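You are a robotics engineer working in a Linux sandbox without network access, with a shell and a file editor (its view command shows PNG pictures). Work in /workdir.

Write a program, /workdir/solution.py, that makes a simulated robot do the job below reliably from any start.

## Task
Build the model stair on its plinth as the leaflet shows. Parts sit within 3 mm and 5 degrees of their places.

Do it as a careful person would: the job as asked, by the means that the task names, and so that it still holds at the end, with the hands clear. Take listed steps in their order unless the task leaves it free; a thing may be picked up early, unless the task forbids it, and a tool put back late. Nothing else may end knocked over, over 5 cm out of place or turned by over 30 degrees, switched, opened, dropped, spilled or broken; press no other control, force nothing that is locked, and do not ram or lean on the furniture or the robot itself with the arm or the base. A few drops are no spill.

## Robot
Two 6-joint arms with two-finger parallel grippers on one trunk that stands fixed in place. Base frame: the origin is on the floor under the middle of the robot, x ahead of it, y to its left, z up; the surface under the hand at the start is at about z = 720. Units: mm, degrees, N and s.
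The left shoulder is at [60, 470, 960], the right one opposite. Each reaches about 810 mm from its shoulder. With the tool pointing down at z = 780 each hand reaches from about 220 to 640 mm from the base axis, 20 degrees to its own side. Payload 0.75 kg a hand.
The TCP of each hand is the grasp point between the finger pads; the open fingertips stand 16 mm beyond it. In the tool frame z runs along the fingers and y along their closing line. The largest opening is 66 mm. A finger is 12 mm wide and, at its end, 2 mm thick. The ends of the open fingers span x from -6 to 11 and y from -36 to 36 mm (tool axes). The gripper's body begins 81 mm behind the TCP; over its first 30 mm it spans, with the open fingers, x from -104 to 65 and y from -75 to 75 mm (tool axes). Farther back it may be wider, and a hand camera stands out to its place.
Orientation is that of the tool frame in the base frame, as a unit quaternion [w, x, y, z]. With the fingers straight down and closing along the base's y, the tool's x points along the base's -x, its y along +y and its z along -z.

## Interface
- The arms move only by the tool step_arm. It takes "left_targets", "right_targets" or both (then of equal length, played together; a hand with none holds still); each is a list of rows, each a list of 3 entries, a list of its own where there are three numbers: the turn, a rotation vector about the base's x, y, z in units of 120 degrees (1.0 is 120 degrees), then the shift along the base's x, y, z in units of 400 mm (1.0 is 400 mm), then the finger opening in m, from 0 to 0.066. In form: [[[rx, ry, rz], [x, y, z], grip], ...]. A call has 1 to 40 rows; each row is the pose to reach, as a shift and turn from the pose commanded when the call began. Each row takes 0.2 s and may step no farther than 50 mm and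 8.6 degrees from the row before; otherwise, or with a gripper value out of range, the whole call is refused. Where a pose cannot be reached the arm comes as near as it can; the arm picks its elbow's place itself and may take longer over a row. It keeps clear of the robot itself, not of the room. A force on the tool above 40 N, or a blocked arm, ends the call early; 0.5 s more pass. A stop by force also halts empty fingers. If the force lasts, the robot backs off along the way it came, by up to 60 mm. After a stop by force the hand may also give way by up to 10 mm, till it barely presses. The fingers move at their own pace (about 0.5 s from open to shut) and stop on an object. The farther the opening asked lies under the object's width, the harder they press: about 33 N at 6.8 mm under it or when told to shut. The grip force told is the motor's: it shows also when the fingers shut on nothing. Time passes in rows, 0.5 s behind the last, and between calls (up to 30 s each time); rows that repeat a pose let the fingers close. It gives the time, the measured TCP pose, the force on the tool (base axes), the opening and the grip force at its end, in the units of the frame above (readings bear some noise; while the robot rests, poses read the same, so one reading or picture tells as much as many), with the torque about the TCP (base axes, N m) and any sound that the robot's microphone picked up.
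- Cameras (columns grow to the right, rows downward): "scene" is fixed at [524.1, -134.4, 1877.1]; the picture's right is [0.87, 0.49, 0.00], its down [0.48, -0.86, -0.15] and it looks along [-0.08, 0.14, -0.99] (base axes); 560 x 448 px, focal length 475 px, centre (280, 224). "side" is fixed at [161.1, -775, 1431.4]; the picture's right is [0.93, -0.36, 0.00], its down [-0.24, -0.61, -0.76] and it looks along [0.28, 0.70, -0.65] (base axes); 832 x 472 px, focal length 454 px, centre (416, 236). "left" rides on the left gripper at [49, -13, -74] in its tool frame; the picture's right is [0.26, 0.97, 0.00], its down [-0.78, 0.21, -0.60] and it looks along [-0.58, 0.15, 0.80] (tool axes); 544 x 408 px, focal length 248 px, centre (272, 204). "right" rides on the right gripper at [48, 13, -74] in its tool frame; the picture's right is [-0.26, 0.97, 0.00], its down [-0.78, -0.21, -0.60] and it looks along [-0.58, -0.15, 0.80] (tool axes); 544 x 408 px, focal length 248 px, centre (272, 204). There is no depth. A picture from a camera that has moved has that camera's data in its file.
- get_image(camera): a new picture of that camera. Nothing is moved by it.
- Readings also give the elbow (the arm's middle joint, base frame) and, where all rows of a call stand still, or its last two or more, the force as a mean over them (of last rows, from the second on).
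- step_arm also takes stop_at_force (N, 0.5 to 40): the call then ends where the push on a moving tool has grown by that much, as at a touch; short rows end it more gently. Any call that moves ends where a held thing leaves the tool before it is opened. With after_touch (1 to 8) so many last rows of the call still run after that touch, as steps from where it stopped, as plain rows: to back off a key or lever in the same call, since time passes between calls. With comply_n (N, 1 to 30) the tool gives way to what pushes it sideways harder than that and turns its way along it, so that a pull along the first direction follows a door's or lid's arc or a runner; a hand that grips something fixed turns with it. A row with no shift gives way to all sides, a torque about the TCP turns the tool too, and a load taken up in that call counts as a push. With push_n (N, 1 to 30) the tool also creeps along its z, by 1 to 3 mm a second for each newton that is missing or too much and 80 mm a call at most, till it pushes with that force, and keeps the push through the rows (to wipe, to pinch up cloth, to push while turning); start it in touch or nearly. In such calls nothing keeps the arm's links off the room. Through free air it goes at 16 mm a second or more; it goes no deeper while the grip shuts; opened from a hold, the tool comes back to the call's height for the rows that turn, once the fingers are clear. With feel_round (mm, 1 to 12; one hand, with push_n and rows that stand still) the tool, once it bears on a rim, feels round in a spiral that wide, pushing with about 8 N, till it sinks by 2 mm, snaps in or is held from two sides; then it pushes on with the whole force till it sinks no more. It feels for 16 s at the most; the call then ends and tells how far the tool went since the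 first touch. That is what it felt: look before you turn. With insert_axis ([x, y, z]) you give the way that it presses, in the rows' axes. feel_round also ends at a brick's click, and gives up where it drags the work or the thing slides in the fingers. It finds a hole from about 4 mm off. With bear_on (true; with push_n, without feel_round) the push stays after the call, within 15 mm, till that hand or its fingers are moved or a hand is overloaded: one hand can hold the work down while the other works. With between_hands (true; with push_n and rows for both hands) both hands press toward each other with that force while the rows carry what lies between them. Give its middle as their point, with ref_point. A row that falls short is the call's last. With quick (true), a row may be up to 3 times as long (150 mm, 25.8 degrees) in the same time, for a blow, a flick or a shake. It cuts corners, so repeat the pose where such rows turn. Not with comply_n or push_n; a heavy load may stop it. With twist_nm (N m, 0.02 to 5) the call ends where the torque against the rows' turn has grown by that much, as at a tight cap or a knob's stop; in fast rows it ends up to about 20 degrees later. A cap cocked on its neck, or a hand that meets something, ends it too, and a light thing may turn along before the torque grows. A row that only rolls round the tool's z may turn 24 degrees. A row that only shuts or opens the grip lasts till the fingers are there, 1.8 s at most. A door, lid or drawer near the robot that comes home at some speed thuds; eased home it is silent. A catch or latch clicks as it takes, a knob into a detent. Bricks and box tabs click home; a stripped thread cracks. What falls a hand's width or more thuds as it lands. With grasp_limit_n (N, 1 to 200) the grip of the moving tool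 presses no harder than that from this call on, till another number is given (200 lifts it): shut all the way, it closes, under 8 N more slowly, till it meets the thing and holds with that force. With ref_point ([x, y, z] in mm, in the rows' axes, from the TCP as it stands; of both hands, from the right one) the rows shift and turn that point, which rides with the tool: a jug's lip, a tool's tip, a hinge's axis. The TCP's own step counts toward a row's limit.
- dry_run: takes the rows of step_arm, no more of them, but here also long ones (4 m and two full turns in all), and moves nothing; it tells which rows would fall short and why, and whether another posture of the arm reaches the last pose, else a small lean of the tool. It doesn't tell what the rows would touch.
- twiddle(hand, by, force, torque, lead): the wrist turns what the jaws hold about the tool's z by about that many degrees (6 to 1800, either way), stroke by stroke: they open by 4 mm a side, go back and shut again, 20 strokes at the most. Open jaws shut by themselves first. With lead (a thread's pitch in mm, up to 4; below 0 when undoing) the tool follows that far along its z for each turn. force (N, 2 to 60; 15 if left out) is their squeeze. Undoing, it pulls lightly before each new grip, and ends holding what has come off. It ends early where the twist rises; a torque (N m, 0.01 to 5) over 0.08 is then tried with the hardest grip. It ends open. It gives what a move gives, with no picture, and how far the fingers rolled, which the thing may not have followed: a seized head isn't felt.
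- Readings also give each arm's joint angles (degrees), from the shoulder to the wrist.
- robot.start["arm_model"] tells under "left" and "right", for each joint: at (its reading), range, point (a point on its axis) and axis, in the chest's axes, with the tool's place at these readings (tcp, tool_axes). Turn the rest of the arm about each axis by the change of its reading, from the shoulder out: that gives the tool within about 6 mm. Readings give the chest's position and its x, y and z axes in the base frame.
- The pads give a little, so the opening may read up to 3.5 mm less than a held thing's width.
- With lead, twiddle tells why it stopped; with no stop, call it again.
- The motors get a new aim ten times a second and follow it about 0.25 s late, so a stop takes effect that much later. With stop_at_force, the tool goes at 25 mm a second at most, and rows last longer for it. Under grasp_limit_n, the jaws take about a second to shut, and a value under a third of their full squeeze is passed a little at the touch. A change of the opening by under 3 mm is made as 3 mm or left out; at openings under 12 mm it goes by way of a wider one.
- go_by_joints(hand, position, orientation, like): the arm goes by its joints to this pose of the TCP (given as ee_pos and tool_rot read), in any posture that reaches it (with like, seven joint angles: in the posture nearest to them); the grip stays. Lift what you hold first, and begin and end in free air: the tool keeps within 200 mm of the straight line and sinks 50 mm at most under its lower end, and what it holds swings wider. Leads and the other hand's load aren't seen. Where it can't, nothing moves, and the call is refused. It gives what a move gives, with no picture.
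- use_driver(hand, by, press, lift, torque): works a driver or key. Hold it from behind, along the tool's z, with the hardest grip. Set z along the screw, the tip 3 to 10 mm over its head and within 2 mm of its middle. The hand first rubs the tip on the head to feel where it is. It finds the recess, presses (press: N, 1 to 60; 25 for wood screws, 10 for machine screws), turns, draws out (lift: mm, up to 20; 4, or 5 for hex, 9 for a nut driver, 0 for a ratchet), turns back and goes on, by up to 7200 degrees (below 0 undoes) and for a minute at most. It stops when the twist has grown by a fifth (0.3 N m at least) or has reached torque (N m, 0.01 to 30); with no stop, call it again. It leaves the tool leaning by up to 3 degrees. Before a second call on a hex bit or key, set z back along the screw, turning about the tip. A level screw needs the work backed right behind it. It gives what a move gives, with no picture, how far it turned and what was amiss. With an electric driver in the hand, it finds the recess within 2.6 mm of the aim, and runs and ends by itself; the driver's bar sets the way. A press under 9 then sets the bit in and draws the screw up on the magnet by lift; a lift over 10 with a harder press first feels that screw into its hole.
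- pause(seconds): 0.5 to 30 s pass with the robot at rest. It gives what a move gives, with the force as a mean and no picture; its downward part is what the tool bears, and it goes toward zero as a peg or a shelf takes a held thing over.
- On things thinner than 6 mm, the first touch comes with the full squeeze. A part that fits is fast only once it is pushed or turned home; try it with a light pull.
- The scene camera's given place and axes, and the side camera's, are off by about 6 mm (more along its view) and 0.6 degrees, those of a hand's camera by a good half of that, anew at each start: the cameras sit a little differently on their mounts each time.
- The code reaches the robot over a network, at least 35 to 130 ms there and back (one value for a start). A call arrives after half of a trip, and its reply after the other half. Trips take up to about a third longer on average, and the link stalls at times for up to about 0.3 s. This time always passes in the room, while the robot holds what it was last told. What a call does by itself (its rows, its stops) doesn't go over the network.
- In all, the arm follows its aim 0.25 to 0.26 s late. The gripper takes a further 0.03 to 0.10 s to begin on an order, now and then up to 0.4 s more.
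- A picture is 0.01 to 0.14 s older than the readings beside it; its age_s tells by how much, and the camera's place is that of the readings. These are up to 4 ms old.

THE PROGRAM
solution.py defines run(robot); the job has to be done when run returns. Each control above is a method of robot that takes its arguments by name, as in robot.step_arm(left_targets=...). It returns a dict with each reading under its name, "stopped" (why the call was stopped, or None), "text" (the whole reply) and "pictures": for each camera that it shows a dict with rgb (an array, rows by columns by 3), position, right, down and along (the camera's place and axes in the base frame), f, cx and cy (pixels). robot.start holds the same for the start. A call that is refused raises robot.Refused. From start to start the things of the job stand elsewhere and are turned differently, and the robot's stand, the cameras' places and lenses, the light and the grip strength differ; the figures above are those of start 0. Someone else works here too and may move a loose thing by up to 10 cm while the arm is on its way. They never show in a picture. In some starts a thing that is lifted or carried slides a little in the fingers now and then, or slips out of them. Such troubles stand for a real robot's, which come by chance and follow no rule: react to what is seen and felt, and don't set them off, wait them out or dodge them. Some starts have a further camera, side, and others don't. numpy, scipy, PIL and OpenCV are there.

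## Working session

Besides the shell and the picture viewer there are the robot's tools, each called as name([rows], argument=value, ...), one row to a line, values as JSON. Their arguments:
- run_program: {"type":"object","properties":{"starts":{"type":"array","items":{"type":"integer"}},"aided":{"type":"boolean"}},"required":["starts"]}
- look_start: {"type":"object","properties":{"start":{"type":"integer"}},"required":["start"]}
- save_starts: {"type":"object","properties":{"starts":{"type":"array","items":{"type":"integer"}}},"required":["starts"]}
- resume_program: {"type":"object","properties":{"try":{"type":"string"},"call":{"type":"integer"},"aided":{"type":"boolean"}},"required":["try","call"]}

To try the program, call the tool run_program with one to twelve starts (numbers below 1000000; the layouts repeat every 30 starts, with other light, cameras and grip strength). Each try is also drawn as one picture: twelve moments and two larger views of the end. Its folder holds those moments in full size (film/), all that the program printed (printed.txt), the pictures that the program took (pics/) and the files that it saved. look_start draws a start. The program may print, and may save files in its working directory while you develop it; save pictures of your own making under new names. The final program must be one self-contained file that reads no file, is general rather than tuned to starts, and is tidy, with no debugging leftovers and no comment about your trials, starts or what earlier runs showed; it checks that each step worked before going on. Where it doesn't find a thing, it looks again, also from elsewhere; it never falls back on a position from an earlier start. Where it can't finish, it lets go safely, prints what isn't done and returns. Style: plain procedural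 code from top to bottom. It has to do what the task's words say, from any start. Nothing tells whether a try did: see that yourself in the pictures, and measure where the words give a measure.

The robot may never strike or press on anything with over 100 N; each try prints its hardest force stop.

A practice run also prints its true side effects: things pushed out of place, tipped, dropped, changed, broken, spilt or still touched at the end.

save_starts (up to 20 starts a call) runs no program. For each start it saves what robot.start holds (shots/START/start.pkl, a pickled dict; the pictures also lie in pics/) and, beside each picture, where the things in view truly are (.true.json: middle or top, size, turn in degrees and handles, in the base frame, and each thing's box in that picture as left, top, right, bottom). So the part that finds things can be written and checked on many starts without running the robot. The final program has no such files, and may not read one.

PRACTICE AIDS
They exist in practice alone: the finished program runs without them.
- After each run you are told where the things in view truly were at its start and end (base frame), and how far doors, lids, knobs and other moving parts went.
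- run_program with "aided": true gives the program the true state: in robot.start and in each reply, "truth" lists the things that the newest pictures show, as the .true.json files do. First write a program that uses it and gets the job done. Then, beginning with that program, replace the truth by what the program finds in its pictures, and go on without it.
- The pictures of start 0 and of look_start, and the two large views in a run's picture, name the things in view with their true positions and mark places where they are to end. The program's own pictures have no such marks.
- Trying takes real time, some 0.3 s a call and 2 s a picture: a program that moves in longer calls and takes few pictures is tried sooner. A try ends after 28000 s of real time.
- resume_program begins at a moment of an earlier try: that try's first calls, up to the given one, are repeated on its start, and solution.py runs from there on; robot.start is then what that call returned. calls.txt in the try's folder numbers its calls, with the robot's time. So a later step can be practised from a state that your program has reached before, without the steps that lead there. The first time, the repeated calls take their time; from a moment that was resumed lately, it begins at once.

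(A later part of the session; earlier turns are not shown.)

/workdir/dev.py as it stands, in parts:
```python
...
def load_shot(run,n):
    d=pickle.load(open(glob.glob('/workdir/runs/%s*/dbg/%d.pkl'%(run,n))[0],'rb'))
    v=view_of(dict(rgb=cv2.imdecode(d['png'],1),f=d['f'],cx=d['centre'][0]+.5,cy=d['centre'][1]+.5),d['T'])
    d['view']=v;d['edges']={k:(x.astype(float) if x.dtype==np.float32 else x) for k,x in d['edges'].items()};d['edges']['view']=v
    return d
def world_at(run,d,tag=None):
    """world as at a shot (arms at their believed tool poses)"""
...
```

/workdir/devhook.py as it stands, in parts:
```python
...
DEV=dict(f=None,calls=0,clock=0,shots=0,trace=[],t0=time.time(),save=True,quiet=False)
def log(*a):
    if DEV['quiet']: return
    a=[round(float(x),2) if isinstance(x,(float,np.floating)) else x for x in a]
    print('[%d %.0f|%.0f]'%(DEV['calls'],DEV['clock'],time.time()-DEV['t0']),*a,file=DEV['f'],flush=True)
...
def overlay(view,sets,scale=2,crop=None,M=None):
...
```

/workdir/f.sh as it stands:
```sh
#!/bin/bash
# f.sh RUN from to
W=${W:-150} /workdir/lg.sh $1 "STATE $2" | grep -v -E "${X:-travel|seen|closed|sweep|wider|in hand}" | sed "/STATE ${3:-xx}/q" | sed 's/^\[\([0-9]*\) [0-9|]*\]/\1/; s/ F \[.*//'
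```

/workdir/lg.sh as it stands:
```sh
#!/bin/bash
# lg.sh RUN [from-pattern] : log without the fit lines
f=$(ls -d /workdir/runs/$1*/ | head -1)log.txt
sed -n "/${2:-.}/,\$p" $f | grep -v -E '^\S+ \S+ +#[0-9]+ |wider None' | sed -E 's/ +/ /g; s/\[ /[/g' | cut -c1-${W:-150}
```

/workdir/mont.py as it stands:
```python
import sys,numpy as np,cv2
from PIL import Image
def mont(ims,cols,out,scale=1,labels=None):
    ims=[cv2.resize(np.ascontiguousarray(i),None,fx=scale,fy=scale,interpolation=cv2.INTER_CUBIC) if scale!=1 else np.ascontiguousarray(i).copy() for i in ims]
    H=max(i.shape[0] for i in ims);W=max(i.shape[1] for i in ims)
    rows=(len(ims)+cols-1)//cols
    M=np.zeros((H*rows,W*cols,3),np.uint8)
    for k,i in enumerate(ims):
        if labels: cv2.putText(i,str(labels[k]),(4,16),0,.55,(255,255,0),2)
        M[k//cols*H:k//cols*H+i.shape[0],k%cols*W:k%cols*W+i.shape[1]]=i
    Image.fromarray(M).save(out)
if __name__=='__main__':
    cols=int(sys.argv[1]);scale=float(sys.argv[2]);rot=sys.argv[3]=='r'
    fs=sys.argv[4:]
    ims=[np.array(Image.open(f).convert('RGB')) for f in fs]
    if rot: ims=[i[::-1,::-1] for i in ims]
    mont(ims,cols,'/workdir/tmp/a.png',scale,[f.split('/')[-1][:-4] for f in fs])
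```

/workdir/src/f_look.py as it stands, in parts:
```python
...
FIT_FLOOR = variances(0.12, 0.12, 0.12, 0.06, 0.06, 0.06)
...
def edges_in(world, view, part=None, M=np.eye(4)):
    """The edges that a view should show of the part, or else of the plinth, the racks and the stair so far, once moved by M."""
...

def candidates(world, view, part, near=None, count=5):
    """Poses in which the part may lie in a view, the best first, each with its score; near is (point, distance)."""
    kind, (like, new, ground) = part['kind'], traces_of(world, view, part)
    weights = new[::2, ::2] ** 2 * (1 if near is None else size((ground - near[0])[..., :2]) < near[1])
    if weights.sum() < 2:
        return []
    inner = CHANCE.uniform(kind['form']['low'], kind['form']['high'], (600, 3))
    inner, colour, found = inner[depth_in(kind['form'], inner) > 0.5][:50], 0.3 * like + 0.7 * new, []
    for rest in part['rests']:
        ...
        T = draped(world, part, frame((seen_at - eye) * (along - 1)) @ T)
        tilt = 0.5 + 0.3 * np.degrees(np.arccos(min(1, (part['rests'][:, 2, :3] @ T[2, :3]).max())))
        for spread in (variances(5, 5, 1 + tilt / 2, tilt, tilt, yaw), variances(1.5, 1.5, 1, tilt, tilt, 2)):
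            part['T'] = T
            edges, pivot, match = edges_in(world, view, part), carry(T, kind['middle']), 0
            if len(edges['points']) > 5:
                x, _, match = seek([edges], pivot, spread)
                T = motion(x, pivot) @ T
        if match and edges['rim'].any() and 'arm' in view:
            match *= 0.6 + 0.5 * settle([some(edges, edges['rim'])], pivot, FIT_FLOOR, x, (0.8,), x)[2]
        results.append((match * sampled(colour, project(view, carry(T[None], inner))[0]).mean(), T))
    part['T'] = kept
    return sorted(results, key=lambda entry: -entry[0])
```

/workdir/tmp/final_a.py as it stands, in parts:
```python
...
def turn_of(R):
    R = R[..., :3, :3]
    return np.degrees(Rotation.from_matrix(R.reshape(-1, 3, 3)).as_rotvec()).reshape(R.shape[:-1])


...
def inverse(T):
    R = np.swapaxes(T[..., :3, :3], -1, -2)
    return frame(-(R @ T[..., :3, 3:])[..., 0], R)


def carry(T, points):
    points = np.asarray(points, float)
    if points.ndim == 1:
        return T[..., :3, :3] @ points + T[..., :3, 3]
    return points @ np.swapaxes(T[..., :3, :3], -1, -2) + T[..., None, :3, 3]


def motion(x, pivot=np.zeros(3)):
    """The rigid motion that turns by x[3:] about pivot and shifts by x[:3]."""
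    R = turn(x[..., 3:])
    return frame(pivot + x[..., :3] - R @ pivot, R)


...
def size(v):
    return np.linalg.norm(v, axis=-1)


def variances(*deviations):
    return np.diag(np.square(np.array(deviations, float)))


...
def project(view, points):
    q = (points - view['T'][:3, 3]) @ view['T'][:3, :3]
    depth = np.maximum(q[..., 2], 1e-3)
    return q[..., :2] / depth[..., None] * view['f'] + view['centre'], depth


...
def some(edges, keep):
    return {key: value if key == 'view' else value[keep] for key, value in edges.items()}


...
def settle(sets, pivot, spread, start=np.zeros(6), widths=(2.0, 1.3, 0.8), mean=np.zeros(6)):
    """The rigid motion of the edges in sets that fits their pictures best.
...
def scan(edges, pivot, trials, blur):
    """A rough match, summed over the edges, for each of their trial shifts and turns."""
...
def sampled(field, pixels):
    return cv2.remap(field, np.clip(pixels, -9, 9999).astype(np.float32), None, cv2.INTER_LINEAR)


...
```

```bash
cd /workdir; export OMP_NUM_THREADS=1; python3 - <<'EOF'
from dev import *
ims=[]
for run,n in (('034_*t5',552),('034_*t5',562),('034_*14',665),('034_*14',669)):
    d=load_shot(run,n);v=d['view']
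    ims.append(overlay(v,[d['edges']],1.45,None,d['M']))
mont(ims,2,'/workdir/tmp/a.png')
EOF
```

```text
(no output)
```

View /workdir/tmp/a.png

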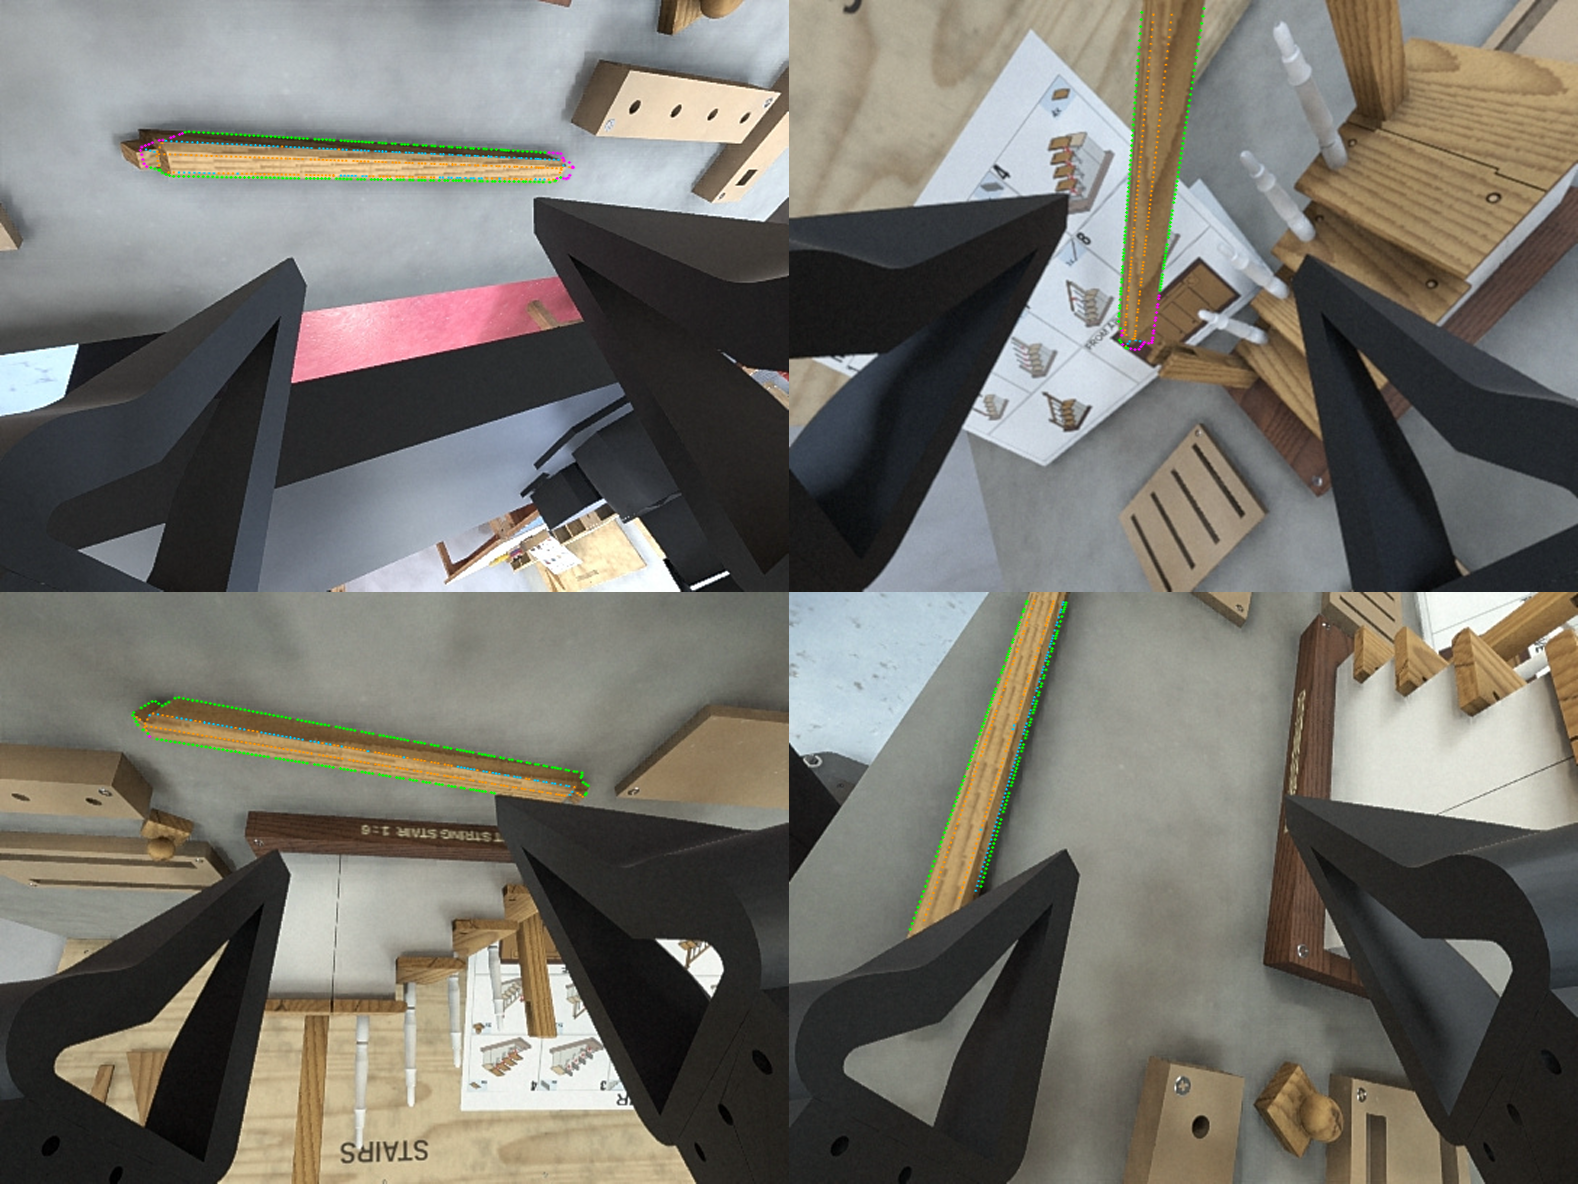

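```bash
cd /workdir; export OMP_NUM_THREADS=1; python3 - <<'EOF'
f='src/f_look.py'
s=open(f).read()
a='''        if match and edges['rim'].any() and 'arm' in view:
            match *= 0.6 + 0.5 * settle([some(edges, edges['rim'])], pivot, FIT_FLOOR, x, (0.8,), x)[2]
'''
b='''        if match and edges['rim'].any() and 'arm' in view:
            match *= 0.6 + 0.5 * settle([some(edges, edges['rim'])], pivot, FIT_FLOOR, x, (0.8,), x)[2]
        if match and part['name'] == 'handrail':
            T, ends = fit_ends(world, view, part, T)
            match *= 0.25 + ends
'''
assert a in s
s=s.replace(a,b)
s=s.replace('''def candidates(world''','''def fit_ends(world, view, part, T):
    """Slides the handrail along its length until its two ends, which differ, fit a view best; gives the pose and their match."""
    pivot, matches = T[:3, 3], []
    for trials in (np.outer(np.arange(-30, 30), np.r_[T[:3, 1], 0, 0, 0]), np.zeros((1, 6))):
        part['T'] = T
        edges = edges_in(world, view, part)
        along = carry(inverse(T), edges['points'])[:, 1] - part['kind']['middle'][1]
        ends = [some(edges, edges['sure'] & (side * along > 105)) for side in (1, -1)]
        ends = [end for end in ends if len(end['points']) > 5]
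        if not ends:
            return T, 0
        start = trials[sum(scan(end, pivot, trials, 1.2) for end in ends).argmax()]
        x, _, match = settle(ends, pivot, variances(1, 1, 0.7, 0.3, 0.3, 0.3), start, mean=start)
        T = motion(x, pivot) @ T
    return T, match * (0.5 + len(ends) / 4)


def candidates(world''')
open(f,'w').write(s)
EOF
cat > tmp/t_rail.py <<'EOF'
import sys,re;sys.path.insert(0,'/workdir')
from dev import *
DEV['quiet']=True
for d in sorted(glob.glob('/workdir/runs/03[034]*')):
    run=d.split('/')[-1];L=open(d+'/log.txt').read().splitlines()
    for i,l in enumerate(L):
        if '] inspect handrail' in l and 'handrail n' in L[i+1]:
            n=int(re.search(r'#(\d+)',L[i+1])[1]);s=load_shot(run,n);w=world_at(run,s);p=w['parts'][16]
            v=dict(s['view'],arm=w['arms'][s['who']]);T=p['T'];k=p['kind']
            t=time.time();f=candidates(w,v,p,(carry(T,k['middle']),size(k['middle']-k['form']['low'])+25))
            print(run,n,'%.1fs'%(time.time()-t),' '.join('%.2f@%.0f,%.0f'%(a,turn_of(b)[2],b[1,3]) for a,b in f[:7]))
EOF
python3 tmp/t_rail.py
```

```text
030_start8 529 3.4s 0.64@-1,-37 0.63@-2,-37 0.49@-2,-37 0.34@179,-49 0.29@178,-47 0.16@-1,-114
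033_start1 588 3.5s 0.66@-3,-33 0.65@-3,-33 0.56@177,-44 0.43@-3,-30 0.39@177,-41 0.35@-3,-45
033_start6 527 3.5s 0.63@-2,-57 0.45@178,-68 0.44@178,-68 0.44@178,-68 0.34@-2,-57 0.29@-2,-44
034_start0 653 3.4s 0.71@17,-62 0.71@17,-62 0.38@-163,-75 0.27@-165,-77 0.24@16,-55 0.22@15,-73
034_start11 583 3.4s 0.60@-176,59 0.43@4,71 0.43@4,71 0.32@4,71 0.24@-176,43 0.17@-176,71
034_start14 665 3.3s 0.72@-8,-51 0.32@172,-64 0.30@173,-64 0.27@173,-62 0.26@173,-51 0.20@-8,-62
034_start14 669 3.3s 0.28@7,-58 0.24@-173,-71 0.17@-173,-57 0.13@7,-150 0.10@-173,-83 0.09@7,-93
034_start4 495 3.3s 0.73@-0,-60 0.72@0,-60 0.36@180,-72 0.35@180,-72 0.33@180,-71 0.23@-178,-23
034_start5 552 3.5s 0.62@-2,-83 0.62@-2,-83 0.32@178,-95 0.30@178,-94 0.28@178,-95 0.18@-1,-66
034_start5 803 3.2s 0.19@-4,131 0.19@176,120 0.17@176,120 0.14@176,120 0.14@-4,123 0.12@-4,141
034_start5 807 3.1s 0.46@-4,132 0.45@-4,132 0.40@176,120 0.32@176,120 0.25@-4,142 0.12@-4,58
034_start7 714 3.4s 0.59@152,-98 0.59@152,-98 0.32@-28,-85 0.29@-28,-85 0.22@152,-88 0.22@-28,-92
```

```bash
cd /workdir; export OMP_NUM_THREADS=1; cat > tmp/t_rail2.py <<'EOF'
import sys,re;sys.path.insert(0,'/workdir')
from dev import *
DEV['quiet']=True;ims=[]
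for run,n in (('033_start1',588),('034_start5',807),('034_start11',583)):
    s=load_shot(run,n);w=world_at(run,s);p=w['parts'][16]
    v=dict(s['view'],arm=w['arms'][s['who']]);T=p['T'];k=p['kind']
    f=candidates(w,v,p,(carry(T,k['middle']),size(k['middle']-k['form']['low'])+25))
    other=next(b for a,b in f if b[:3,1]@f[0][1][:3,1]<0)
    for T in (f[0][1],other):
        p['T']=T;e=edges_in(w,v,p);px=project(v,e['points'])[0];c=(px.min(0)+px.max(0))/2;W=max(np.ptp(px[:,0])*1.1,np.ptp(px[:,1])*2.2)
        x0,y0=np.clip(c-[W/2,W/4],0,None);im=overlay(v,[e],800/W,(x0,y0,x0+W,y0+W/2));ims.append(cv2.resize(im,(800,400)))
mont(ims,2,'/workdir/tmp/a.png')
EOF
python3 tmp/t_rail2.py
```

```text
(no output)
```

View /workdir/tmp/a.png

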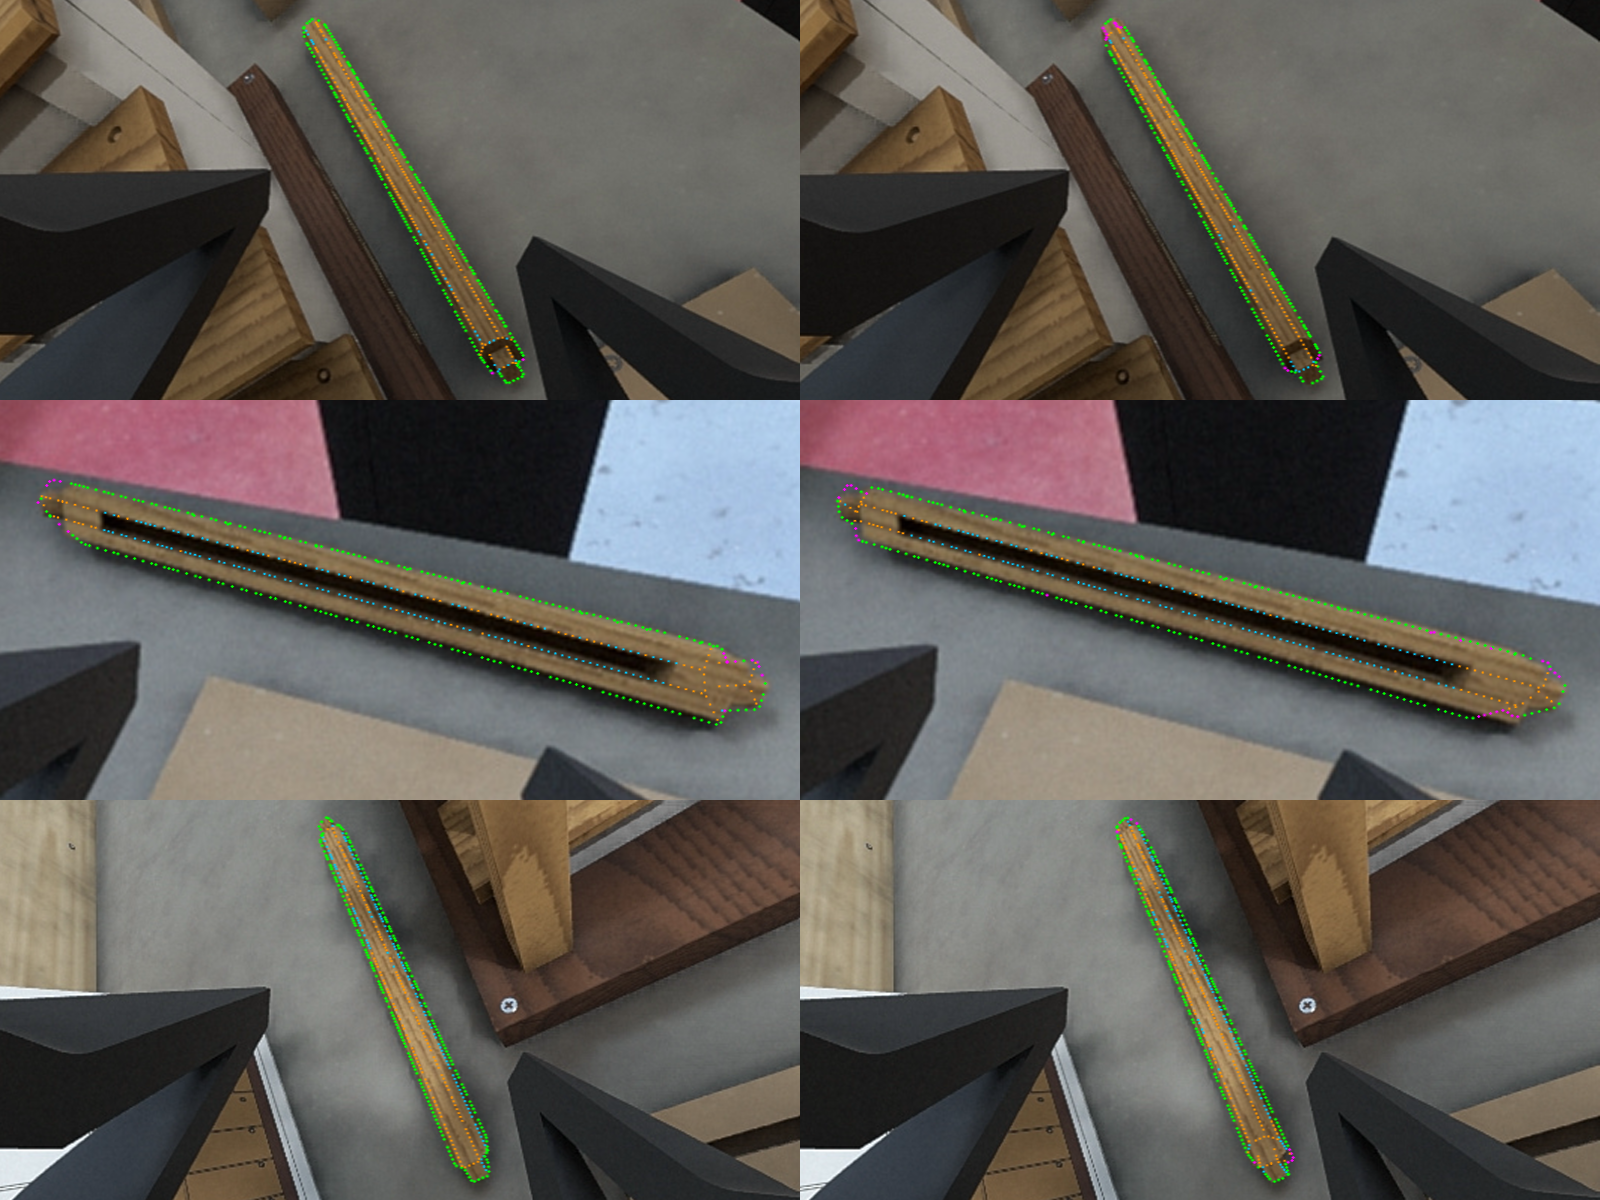

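```bash
cd /workdir; export OMP_NUM_THREADS=1; cat > tmp/t_rail3.py <<'EOF'
import sys,re;sys.path.insert(0,'/workdir')
from dev import *
DEV['quiet']=True;ims=[]
for n in (803,807):
    s=load_shot('034_start5',n);w=world_at('034_start5',s);p=w['parts'][16]
    v=dict(s['view'],arm=w['arms'][s['who']]);T=p['T'];k=p['kind'];p['rests']=k['rests'][3:]
    f=candidates(w,v,p,(carry(T,k['middle']),150));print([(round(a,2),turn_of(b).round(),b[:3,3].round(1)) for a,b in f[:4]])
    T=f[0][1];ys=np.arange(-130,130,.25);xs=np.arange(-12,12,.25)
    P=np.stack(np.meshgrid(xs,ys,[0],indexing='ij'),-1)[:,:,0];px=project(v,carry(T,P.reshape(-1,3)))[0].reshape(len(xs),len(ys),2)
    im=sampled(v['rgb'],px);g=im.mean(2)
    row=g[np.abs(xs)<1.5].mean(0);col=g[:,np.abs(ys)<60].mean(1)
    print(ys[row<(row.min()+np.median(col[np.abs(np.abs(xs)-6)<1]))/2][[0,-1]],xs[(col<(col.min()+np.median(col[np.abs(np.abs(xs)-6)<1]))/2)&(np.abs(xs)<7)][[0,-1]]);ims.append(im)
EOF
python3 tmp/t_rail3.py; ./f.sh '034_*t7' "tread 4" "short"
```

```text
[(np.float64(0.24), array([-179.,    6.,    0.]), array([-242.4,  119.5,   16.7])), (np.float64(0.23), array([-179.,    6.,   -0.]), array([-242.4,  119.5,   16.7])), (np.float64(0.22), array([  -6., -180.,   -0.]), array([-241.1,  131.3,   17.6])), (np.float64(0.2), array([-180.,    6.,    0.]), array([-242.2,  121.3,   17.2]))]
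517 STATE tread 4 call 517
520 inspect tread 4 [0.5 0.5 0.49 0.2 0.18 0.18] [-0.44 0.12 -0.06] [-176.41 379.96 12.06]
520 PLAN tread 4 0 0 13.87 left at [57. 1. -0.] dir [-0.6 0. -0.8] cl [0. 1. 0.] -> right at [-57. 1. -0.] dir [0.6 0. -0.8] cl [-0. -1. -0
530 PLAN tread 4 0.12 0 12.74 left at [58. 1. -0.] dir [-0.6 0. -0.8] cl [0. 1. -0.] -> right at [-57. 1. -0.] dir [0.6 0. -0.8] cl [-0. -1
545 PLAN tread 4 0.25 0 4.89 right at [-57. 1. 0.] dir [0.6 0. -0.8] cl [0. -1. -0.]
548 posts [1.13 1.1 1.16 1.1 1. 1.22 1.26 1.3 1.18 1.3 1.28 1.15 1.3 1.24]
552 at 0.73 [1.21 10.23 34.11 1.29 0.83 -0.3 ]
555 at 0.63 [-0.3 5.57 18.57 0.12 -0.04 0.57]
559 lower 0 5.43 0.57 h 11.21 off [2.63 -2.62 11.07 0.08 -0.22 -0.02]
562 lower 0 -2 0.61 h 11.75 off [3.91 0.06 11.18 -0.64 -0.57 0.93]
565 lower 1 -2 0.66 h 12.04 off [4.57 0.73 11.31 -0.86 -0.73 0.87]
568 lower 2 -1.96 0.59 h 12.9 off [5.17 0.44 12.46 0.8 -0.85 0.29]
571 lower 3 -1.1 0.62 h 12.04 off [3.31 0.43 11.29 -0.83 -0.77 1.08]
574 at 0.55 [-0.24 3.67 20.41 0.25 0.41 -0.07]
577 at 0.6 [1.29 3.48 21.17 0.46 -0.08 -0.21]
581 lower 0 6.13 0.58 h 11.86 off [3.34 0.41 11.69 -0.07 -0.21 -0.05]
584 lower 0 -2 0.67 h 8.03 off [2.76 3.14 7.87 0.51 -0.38 0.83]
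587 lower 0 2.53 0.65 h 8.14 off [0.68 1.83 8.19 0.25 -0. 0.63]
590 at 0.62 [-0.36 3.25 18.63 0.1 0.54 0.09]
593 at 0.61 [1.78 3.96 18.5 0.01 -0.06 0.14]
597 lower 0 6.27 0.57 h 11.98 off [2.18 -0.96 11.87 0.2 -0.21 0.16]
600 lower 0 -2 0.64 h 12.49 off [3.79 1.96 11.59 -0.85 -0.96 1.53]
603 at 0.6 [-0.38 4.01 19.94 0.04 0.18 0.25]
606 at 0.61 [0.71 3.7 19.5 0.36 -0.18 -0.18]
610 lower 0 6.43 0.56 h 11.92 off [5.13 -1. 11.91 0.05 -0.02 0.18]
613 lower 0 -2 0.61 h 12.6 off [6.38 1.22 11.61 -0.73 -1.12 0.89]
616 lower 1 -1.4 0.63 h 12.74 off [6.75 1.65 11.87 -0.44 -1.06 0.92]
618 PLAN tread 4 1.25 0 4.85 right at [-57. 2. 0.] dir [0.7 0. -0.8] cl [0. -1. -0.]
620 posts [1.21 1.21 1.28 1.14 1.19 1.32 1.18 1.26 1.39 1.12 1.2 1.2 1.22 1.41]
623 at 0.74 [0.04 12.21 35.03 1.8 0.52 0.06]
626 at 0.62 [1.19 6.79 19.11 0.05 0.06 0.36]
630 lower 0 5.06 0.56 h 11.56 off [2.74 -1.84 11.15 -0.3 -0.46 0. ]
633 lower 0 -2 0.58 h 12.27 off [3.98 0.71 11.46 -0.49 -0.95 1.09]
636 lower 1 -1.73 0.58 h 12.18 off [4.5 0.57 11.59 -0.31 -0.7 0.55]
639 lower 2 -1.82 0.64 h 12.84 off [4.75 0.84 12.06 -0.14 -1.02 0.33]
642 lower 3 -1.16 0.68 h 12.8 off [4.89 0.98 12.15 0.07 -0.9 0.48]
645 at 0.62 [1.02 3.16 20.91 0.11 0.03 -0.27]
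648 at 0.63 [1.33 4.02 19.33 0.21 -0.15 -0.13]
652 lower 0 5.11 0.63 h 11.8 off [1.34 0.62 11.6 0.11 -0.31 0.23]
655 lower 0 -2 0.54 h 13.25 off [4.41 2.37 12.3 -0.41 -1.15 1.08]
658 at 0.59 [0.29 4.04 22.55 0.27 0.13 0.13]
661 at 0.6 [1.94 3.73 21.29 0.09 -0.4 -0.06]
665 lower 0 6.62 0.61 h 13.34 off [4.47 -1.48 13.2 0.01 -0.18 -0.03]
668 lower 0 -0.66 0.65 h 13.23 off [5.6 0.65 12.24 -0.66 -1.15 1.01]
671 lower 1 -0.77 0.6 h 12.97 off [5.8 0.11 12.25 -0.35 -0.88 0.36]
674 lower 2 -1.03 0.64 h 13.28 off [6.53 1.35 12.51 -0.27 -0.96 0.77]
677 lower 3 -0.72 0.69 h 12.95 off [5.42 1.25 12.24 -0.45 -0.83 1.14]
680 at 0.61 [-0.08 3.12 19.28 -0.11 0.27 0.12]
683 at 0.63 [1.65 3.83 20.35 0.23 -0.07 -0.32]
687 lower 0 6.74 0.61 h 13.7 off [2.02 -1.07 13.46 0.2 -0.38 -0.05]
690 lower 0 -0.3 0.66 h 13.17 off [3.44 0.64 12.38 -0.34 -0.97 0.76]
693 lower 1 -0.83 0.68 h 13.3 off [3.24 1.07 12.42 -0.53 -1.04 1.01]
696 lower 2 -0.7 0.63 h 13.05 off [3.64 0.66 12.41 -0.25 -0.79 0.5 ]
699 lower 3 -0.95 0.65 h 13.41 off [3.47 1.44 12.81 0.31 -0.91 0.47]
701 PLAN tread 4 2.25 0 5.44 right at [-57. 2. -0.] dir [0.7 0. -0.7] cl [0. -1. -0.]
703 posts [1.15 1.17 1.15 1.2 1.23 1.21 1.31 1.24 1.28 1.45 1.08 1.26 1.27 1.24]
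706 at 0.61 [1.75 10.22 36.76 1.49 0.16 -0.21]
709 at 0.58 [0.4 4.81 17.82 0. -0.09 0.24]
713 lower 0 5.31 0.71 h 10.84 off [0.98 1.23 10.68 0.04 -0.23 0.37]
716 lower 0 -2 0.67 h 7.32 off [0.51 1.37 7.13 0.52 -0.43 0.47]
719 lower 0 -2 0.7 h 6.79 off [0.63 1.51 6.76 0.48 -0.19 0.67]
722 lower 1 -2 0.71 h 6.99 off [1.09 1.32 6.87 0.88 -0.43 0.27]
725 lower 2 -2 0.71 h 6.83 off [-0.35 1.68 6.31 0.36 -0.82 0.77]
728 at 0.59 [-1.49 4.77 20.74 -0.11 0.02 0.34]
731 at 0.58 [0.02 3.83 18.3 0.06 -0.04 -0.04]
735 lower 0 7.67 0.7 h 13.03 off [1.59 -0.77 12.8 -0.3 -0.23 0.12]
738 lower 0 -0.97 0.7 h 12.27 off [2.85 1.49 11.41 -0.78 -0.93 0.99]
741 lower 1 -1.73 0.68 h 12.56 off [3.87 2.08 11.83 -0.35 -0.89 0.98]
744 at 0.59 [-0.63 4.03 18.59 -0.45 0.34 0.42]
747 at 0.64 [0.74 4.29 18.09 -0.26 0.05 0.16]
751 lower 0 7.45 0.64 h 14.81 off [1.21 -0.07 14.38 -0.19 -0.52 0.05]
754 lower 0 0.81 0.69 h 10.41 off [-0.12 -0.36 10.08 -0.2 -0.38 0.01]
757 lower 0 -2 0.55 h 9.92 off [-0.78 2.08 9.7 0.25 -0.38 0.67]
760 at 0.63 [-0.72 4.17 21.09 0.3 0.16 0.13]
763 at 0.62 [1.36 4.62 18.88 -0.08 -0.25 0.13]
767 lower 0 5.95 0.69 h 12.13 off [-0.29 -0.97 12.07 0.03 -0.09 0.24]
770 lower 0 -1.87 0.71 h 10.25 off [-0.71 -0.53 9.76 -0.07 -0.65 0.53]
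773 lower 1 -2 0.72 h 9.56 off [-1.05 -0.09 9.39 0.3 -0.32 0.45]
776 lower 2 -2 0.59 h 8.8 off [-0.58 1.34 8.12 0.84 -1.19 0.34]
779 lower 3 -2 0.65 h 7.79 off [0.1 1.38 7.38 0.8 -0.8 0.43]
781 PLAN tread 4 3.25 0 4.88 right at [-57. 1. -0.] dir [0.6 0. -0.8] cl [0. -1. -0.]
781 SET DOWN tread 4 (array([-188.72, 23.41, 39.98]), array([-51.28, 14.33, 139.89]))
790 inspect tread 4 [0.23 0.23 0.19 0.12 0.08 0.08] [-12.94 3.12 146.28] [-181.14 17.83 16.07]
792 scene tread 4 [(np.float64(0.6), array([-182., 20., 14.])), (np.float64(0.6), array([-182., 20., 14.])), (np.float64(0.53), array([-182
794 inspect tread 4 [0.68 0.49 0.49 0.3 0.29 0.18] [-11.6 2.13 147.06] [-182.11 20.09 12.76]
797 PLAN tread 4 4.25 0 11.79 right at [-55. 1. 2.] dir [0.2 0. -1. ] cl [0. 1. 0.]
808 PLAN tread 4 4.38 0 7.94 right at [-56. 1. 0.] dir [0.2 -0. -1. ] cl [0. 1. -0.]
809 posts [1.08 1.08 1.1 1.21 1.24 1.28 1.24 1.24 1.28 1.26 1.45 1.42 1.3 1.37]
812 at 0.71 [0.47 10.75 35.16 0.61 -0.5 0.15]
815 at 0.61 [-0.46 4.57 19.26 -0.19 -0.26 0.02]
819 lower 0 4.45 0.54 h 10.28 off [2.17 0.13 9.97 -0.02 -0.41 0.02]
822 lower 0 -2 0.63 h 8.54 off [3. 0.65 8. -0.21 -0.68 -0.12]
825 lower 1 -2 0.66 h 8.73 off [3.3 1.28 8.22 -0.02 -0.68 0.03]
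828 lower 2 -2 0.62 h 8.43 off [2.5 0.71 8.1 -0.05 -0.44 -0.07]
833 PUT tread 4 0.62 [2.61 1.53 4.2 -8.01 0.21 -0.33]
836 PUT tread 4 0.74 [2.74 1.38 4.31 -12.11 -0.14 -0.18]
838 PUT tread 4 0.8 [2.75 1.8 4.1 -8.19 -0.36 -0.04]
838 PLAN tread 4 5.38 0 11.42 right at [-57. 1. 2.] dir [0.2 0. -1. ] cl [0. 1. 0.]
851 PLAN tread 4 5.5 0 4.27 right at [-57. 1. 2.] dir [0.2 0. -1. ] cl [-0. 1. 0.]
852 posts [1.22 1.04 1.29 1.15 1.15 1.29 1.09 1.16 1.1 0.96 1.16 1.18 1.23 1.28]
855 at 0.64 [-0.46 10.87 36.62 0.59 -0.13 -0.03]
858 at 0.62 [0.65 4.38 18.46 0.01 0. 0.01]
862 lower 0 5.96 0.63 h 11.95 off [-0.48 -0.66 11.89 -0.15 0.03 -0.13]
865 lower 0 -2 0.65 h 5.93 off [0.29 -0.44 5.78 -0.29 -0.11 -0.06]
870 PUT tread 4 0.68 [-0.16 -0.13 0.21 0.05 0.02 -0.19]
870 STATE short post call 870Traceback (most recent call last):
  File "/workdir/tmp/t_rail3.py", line 12, in <module>
    print(ys[row<(row.min()+np.median(col[np.abs(np.abs(xs)-6)<1]))/2][[0,-1]],xs[(col<(col.min()+np.median(col[np.abs(np.abs(xs)-6)<1]))/2)&(np.abs(xs)<7)][[0,-1]]);ims.append(im)
          ~~~~~~~~~~~~~~~~~~~~~~~~~~~~~~~~~~~~~~~~~~~~~~~~~~~~~~~~~~~~^^^^^^^^
IndexError: index 0 is out of bounds for axis 0 with size 0
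```

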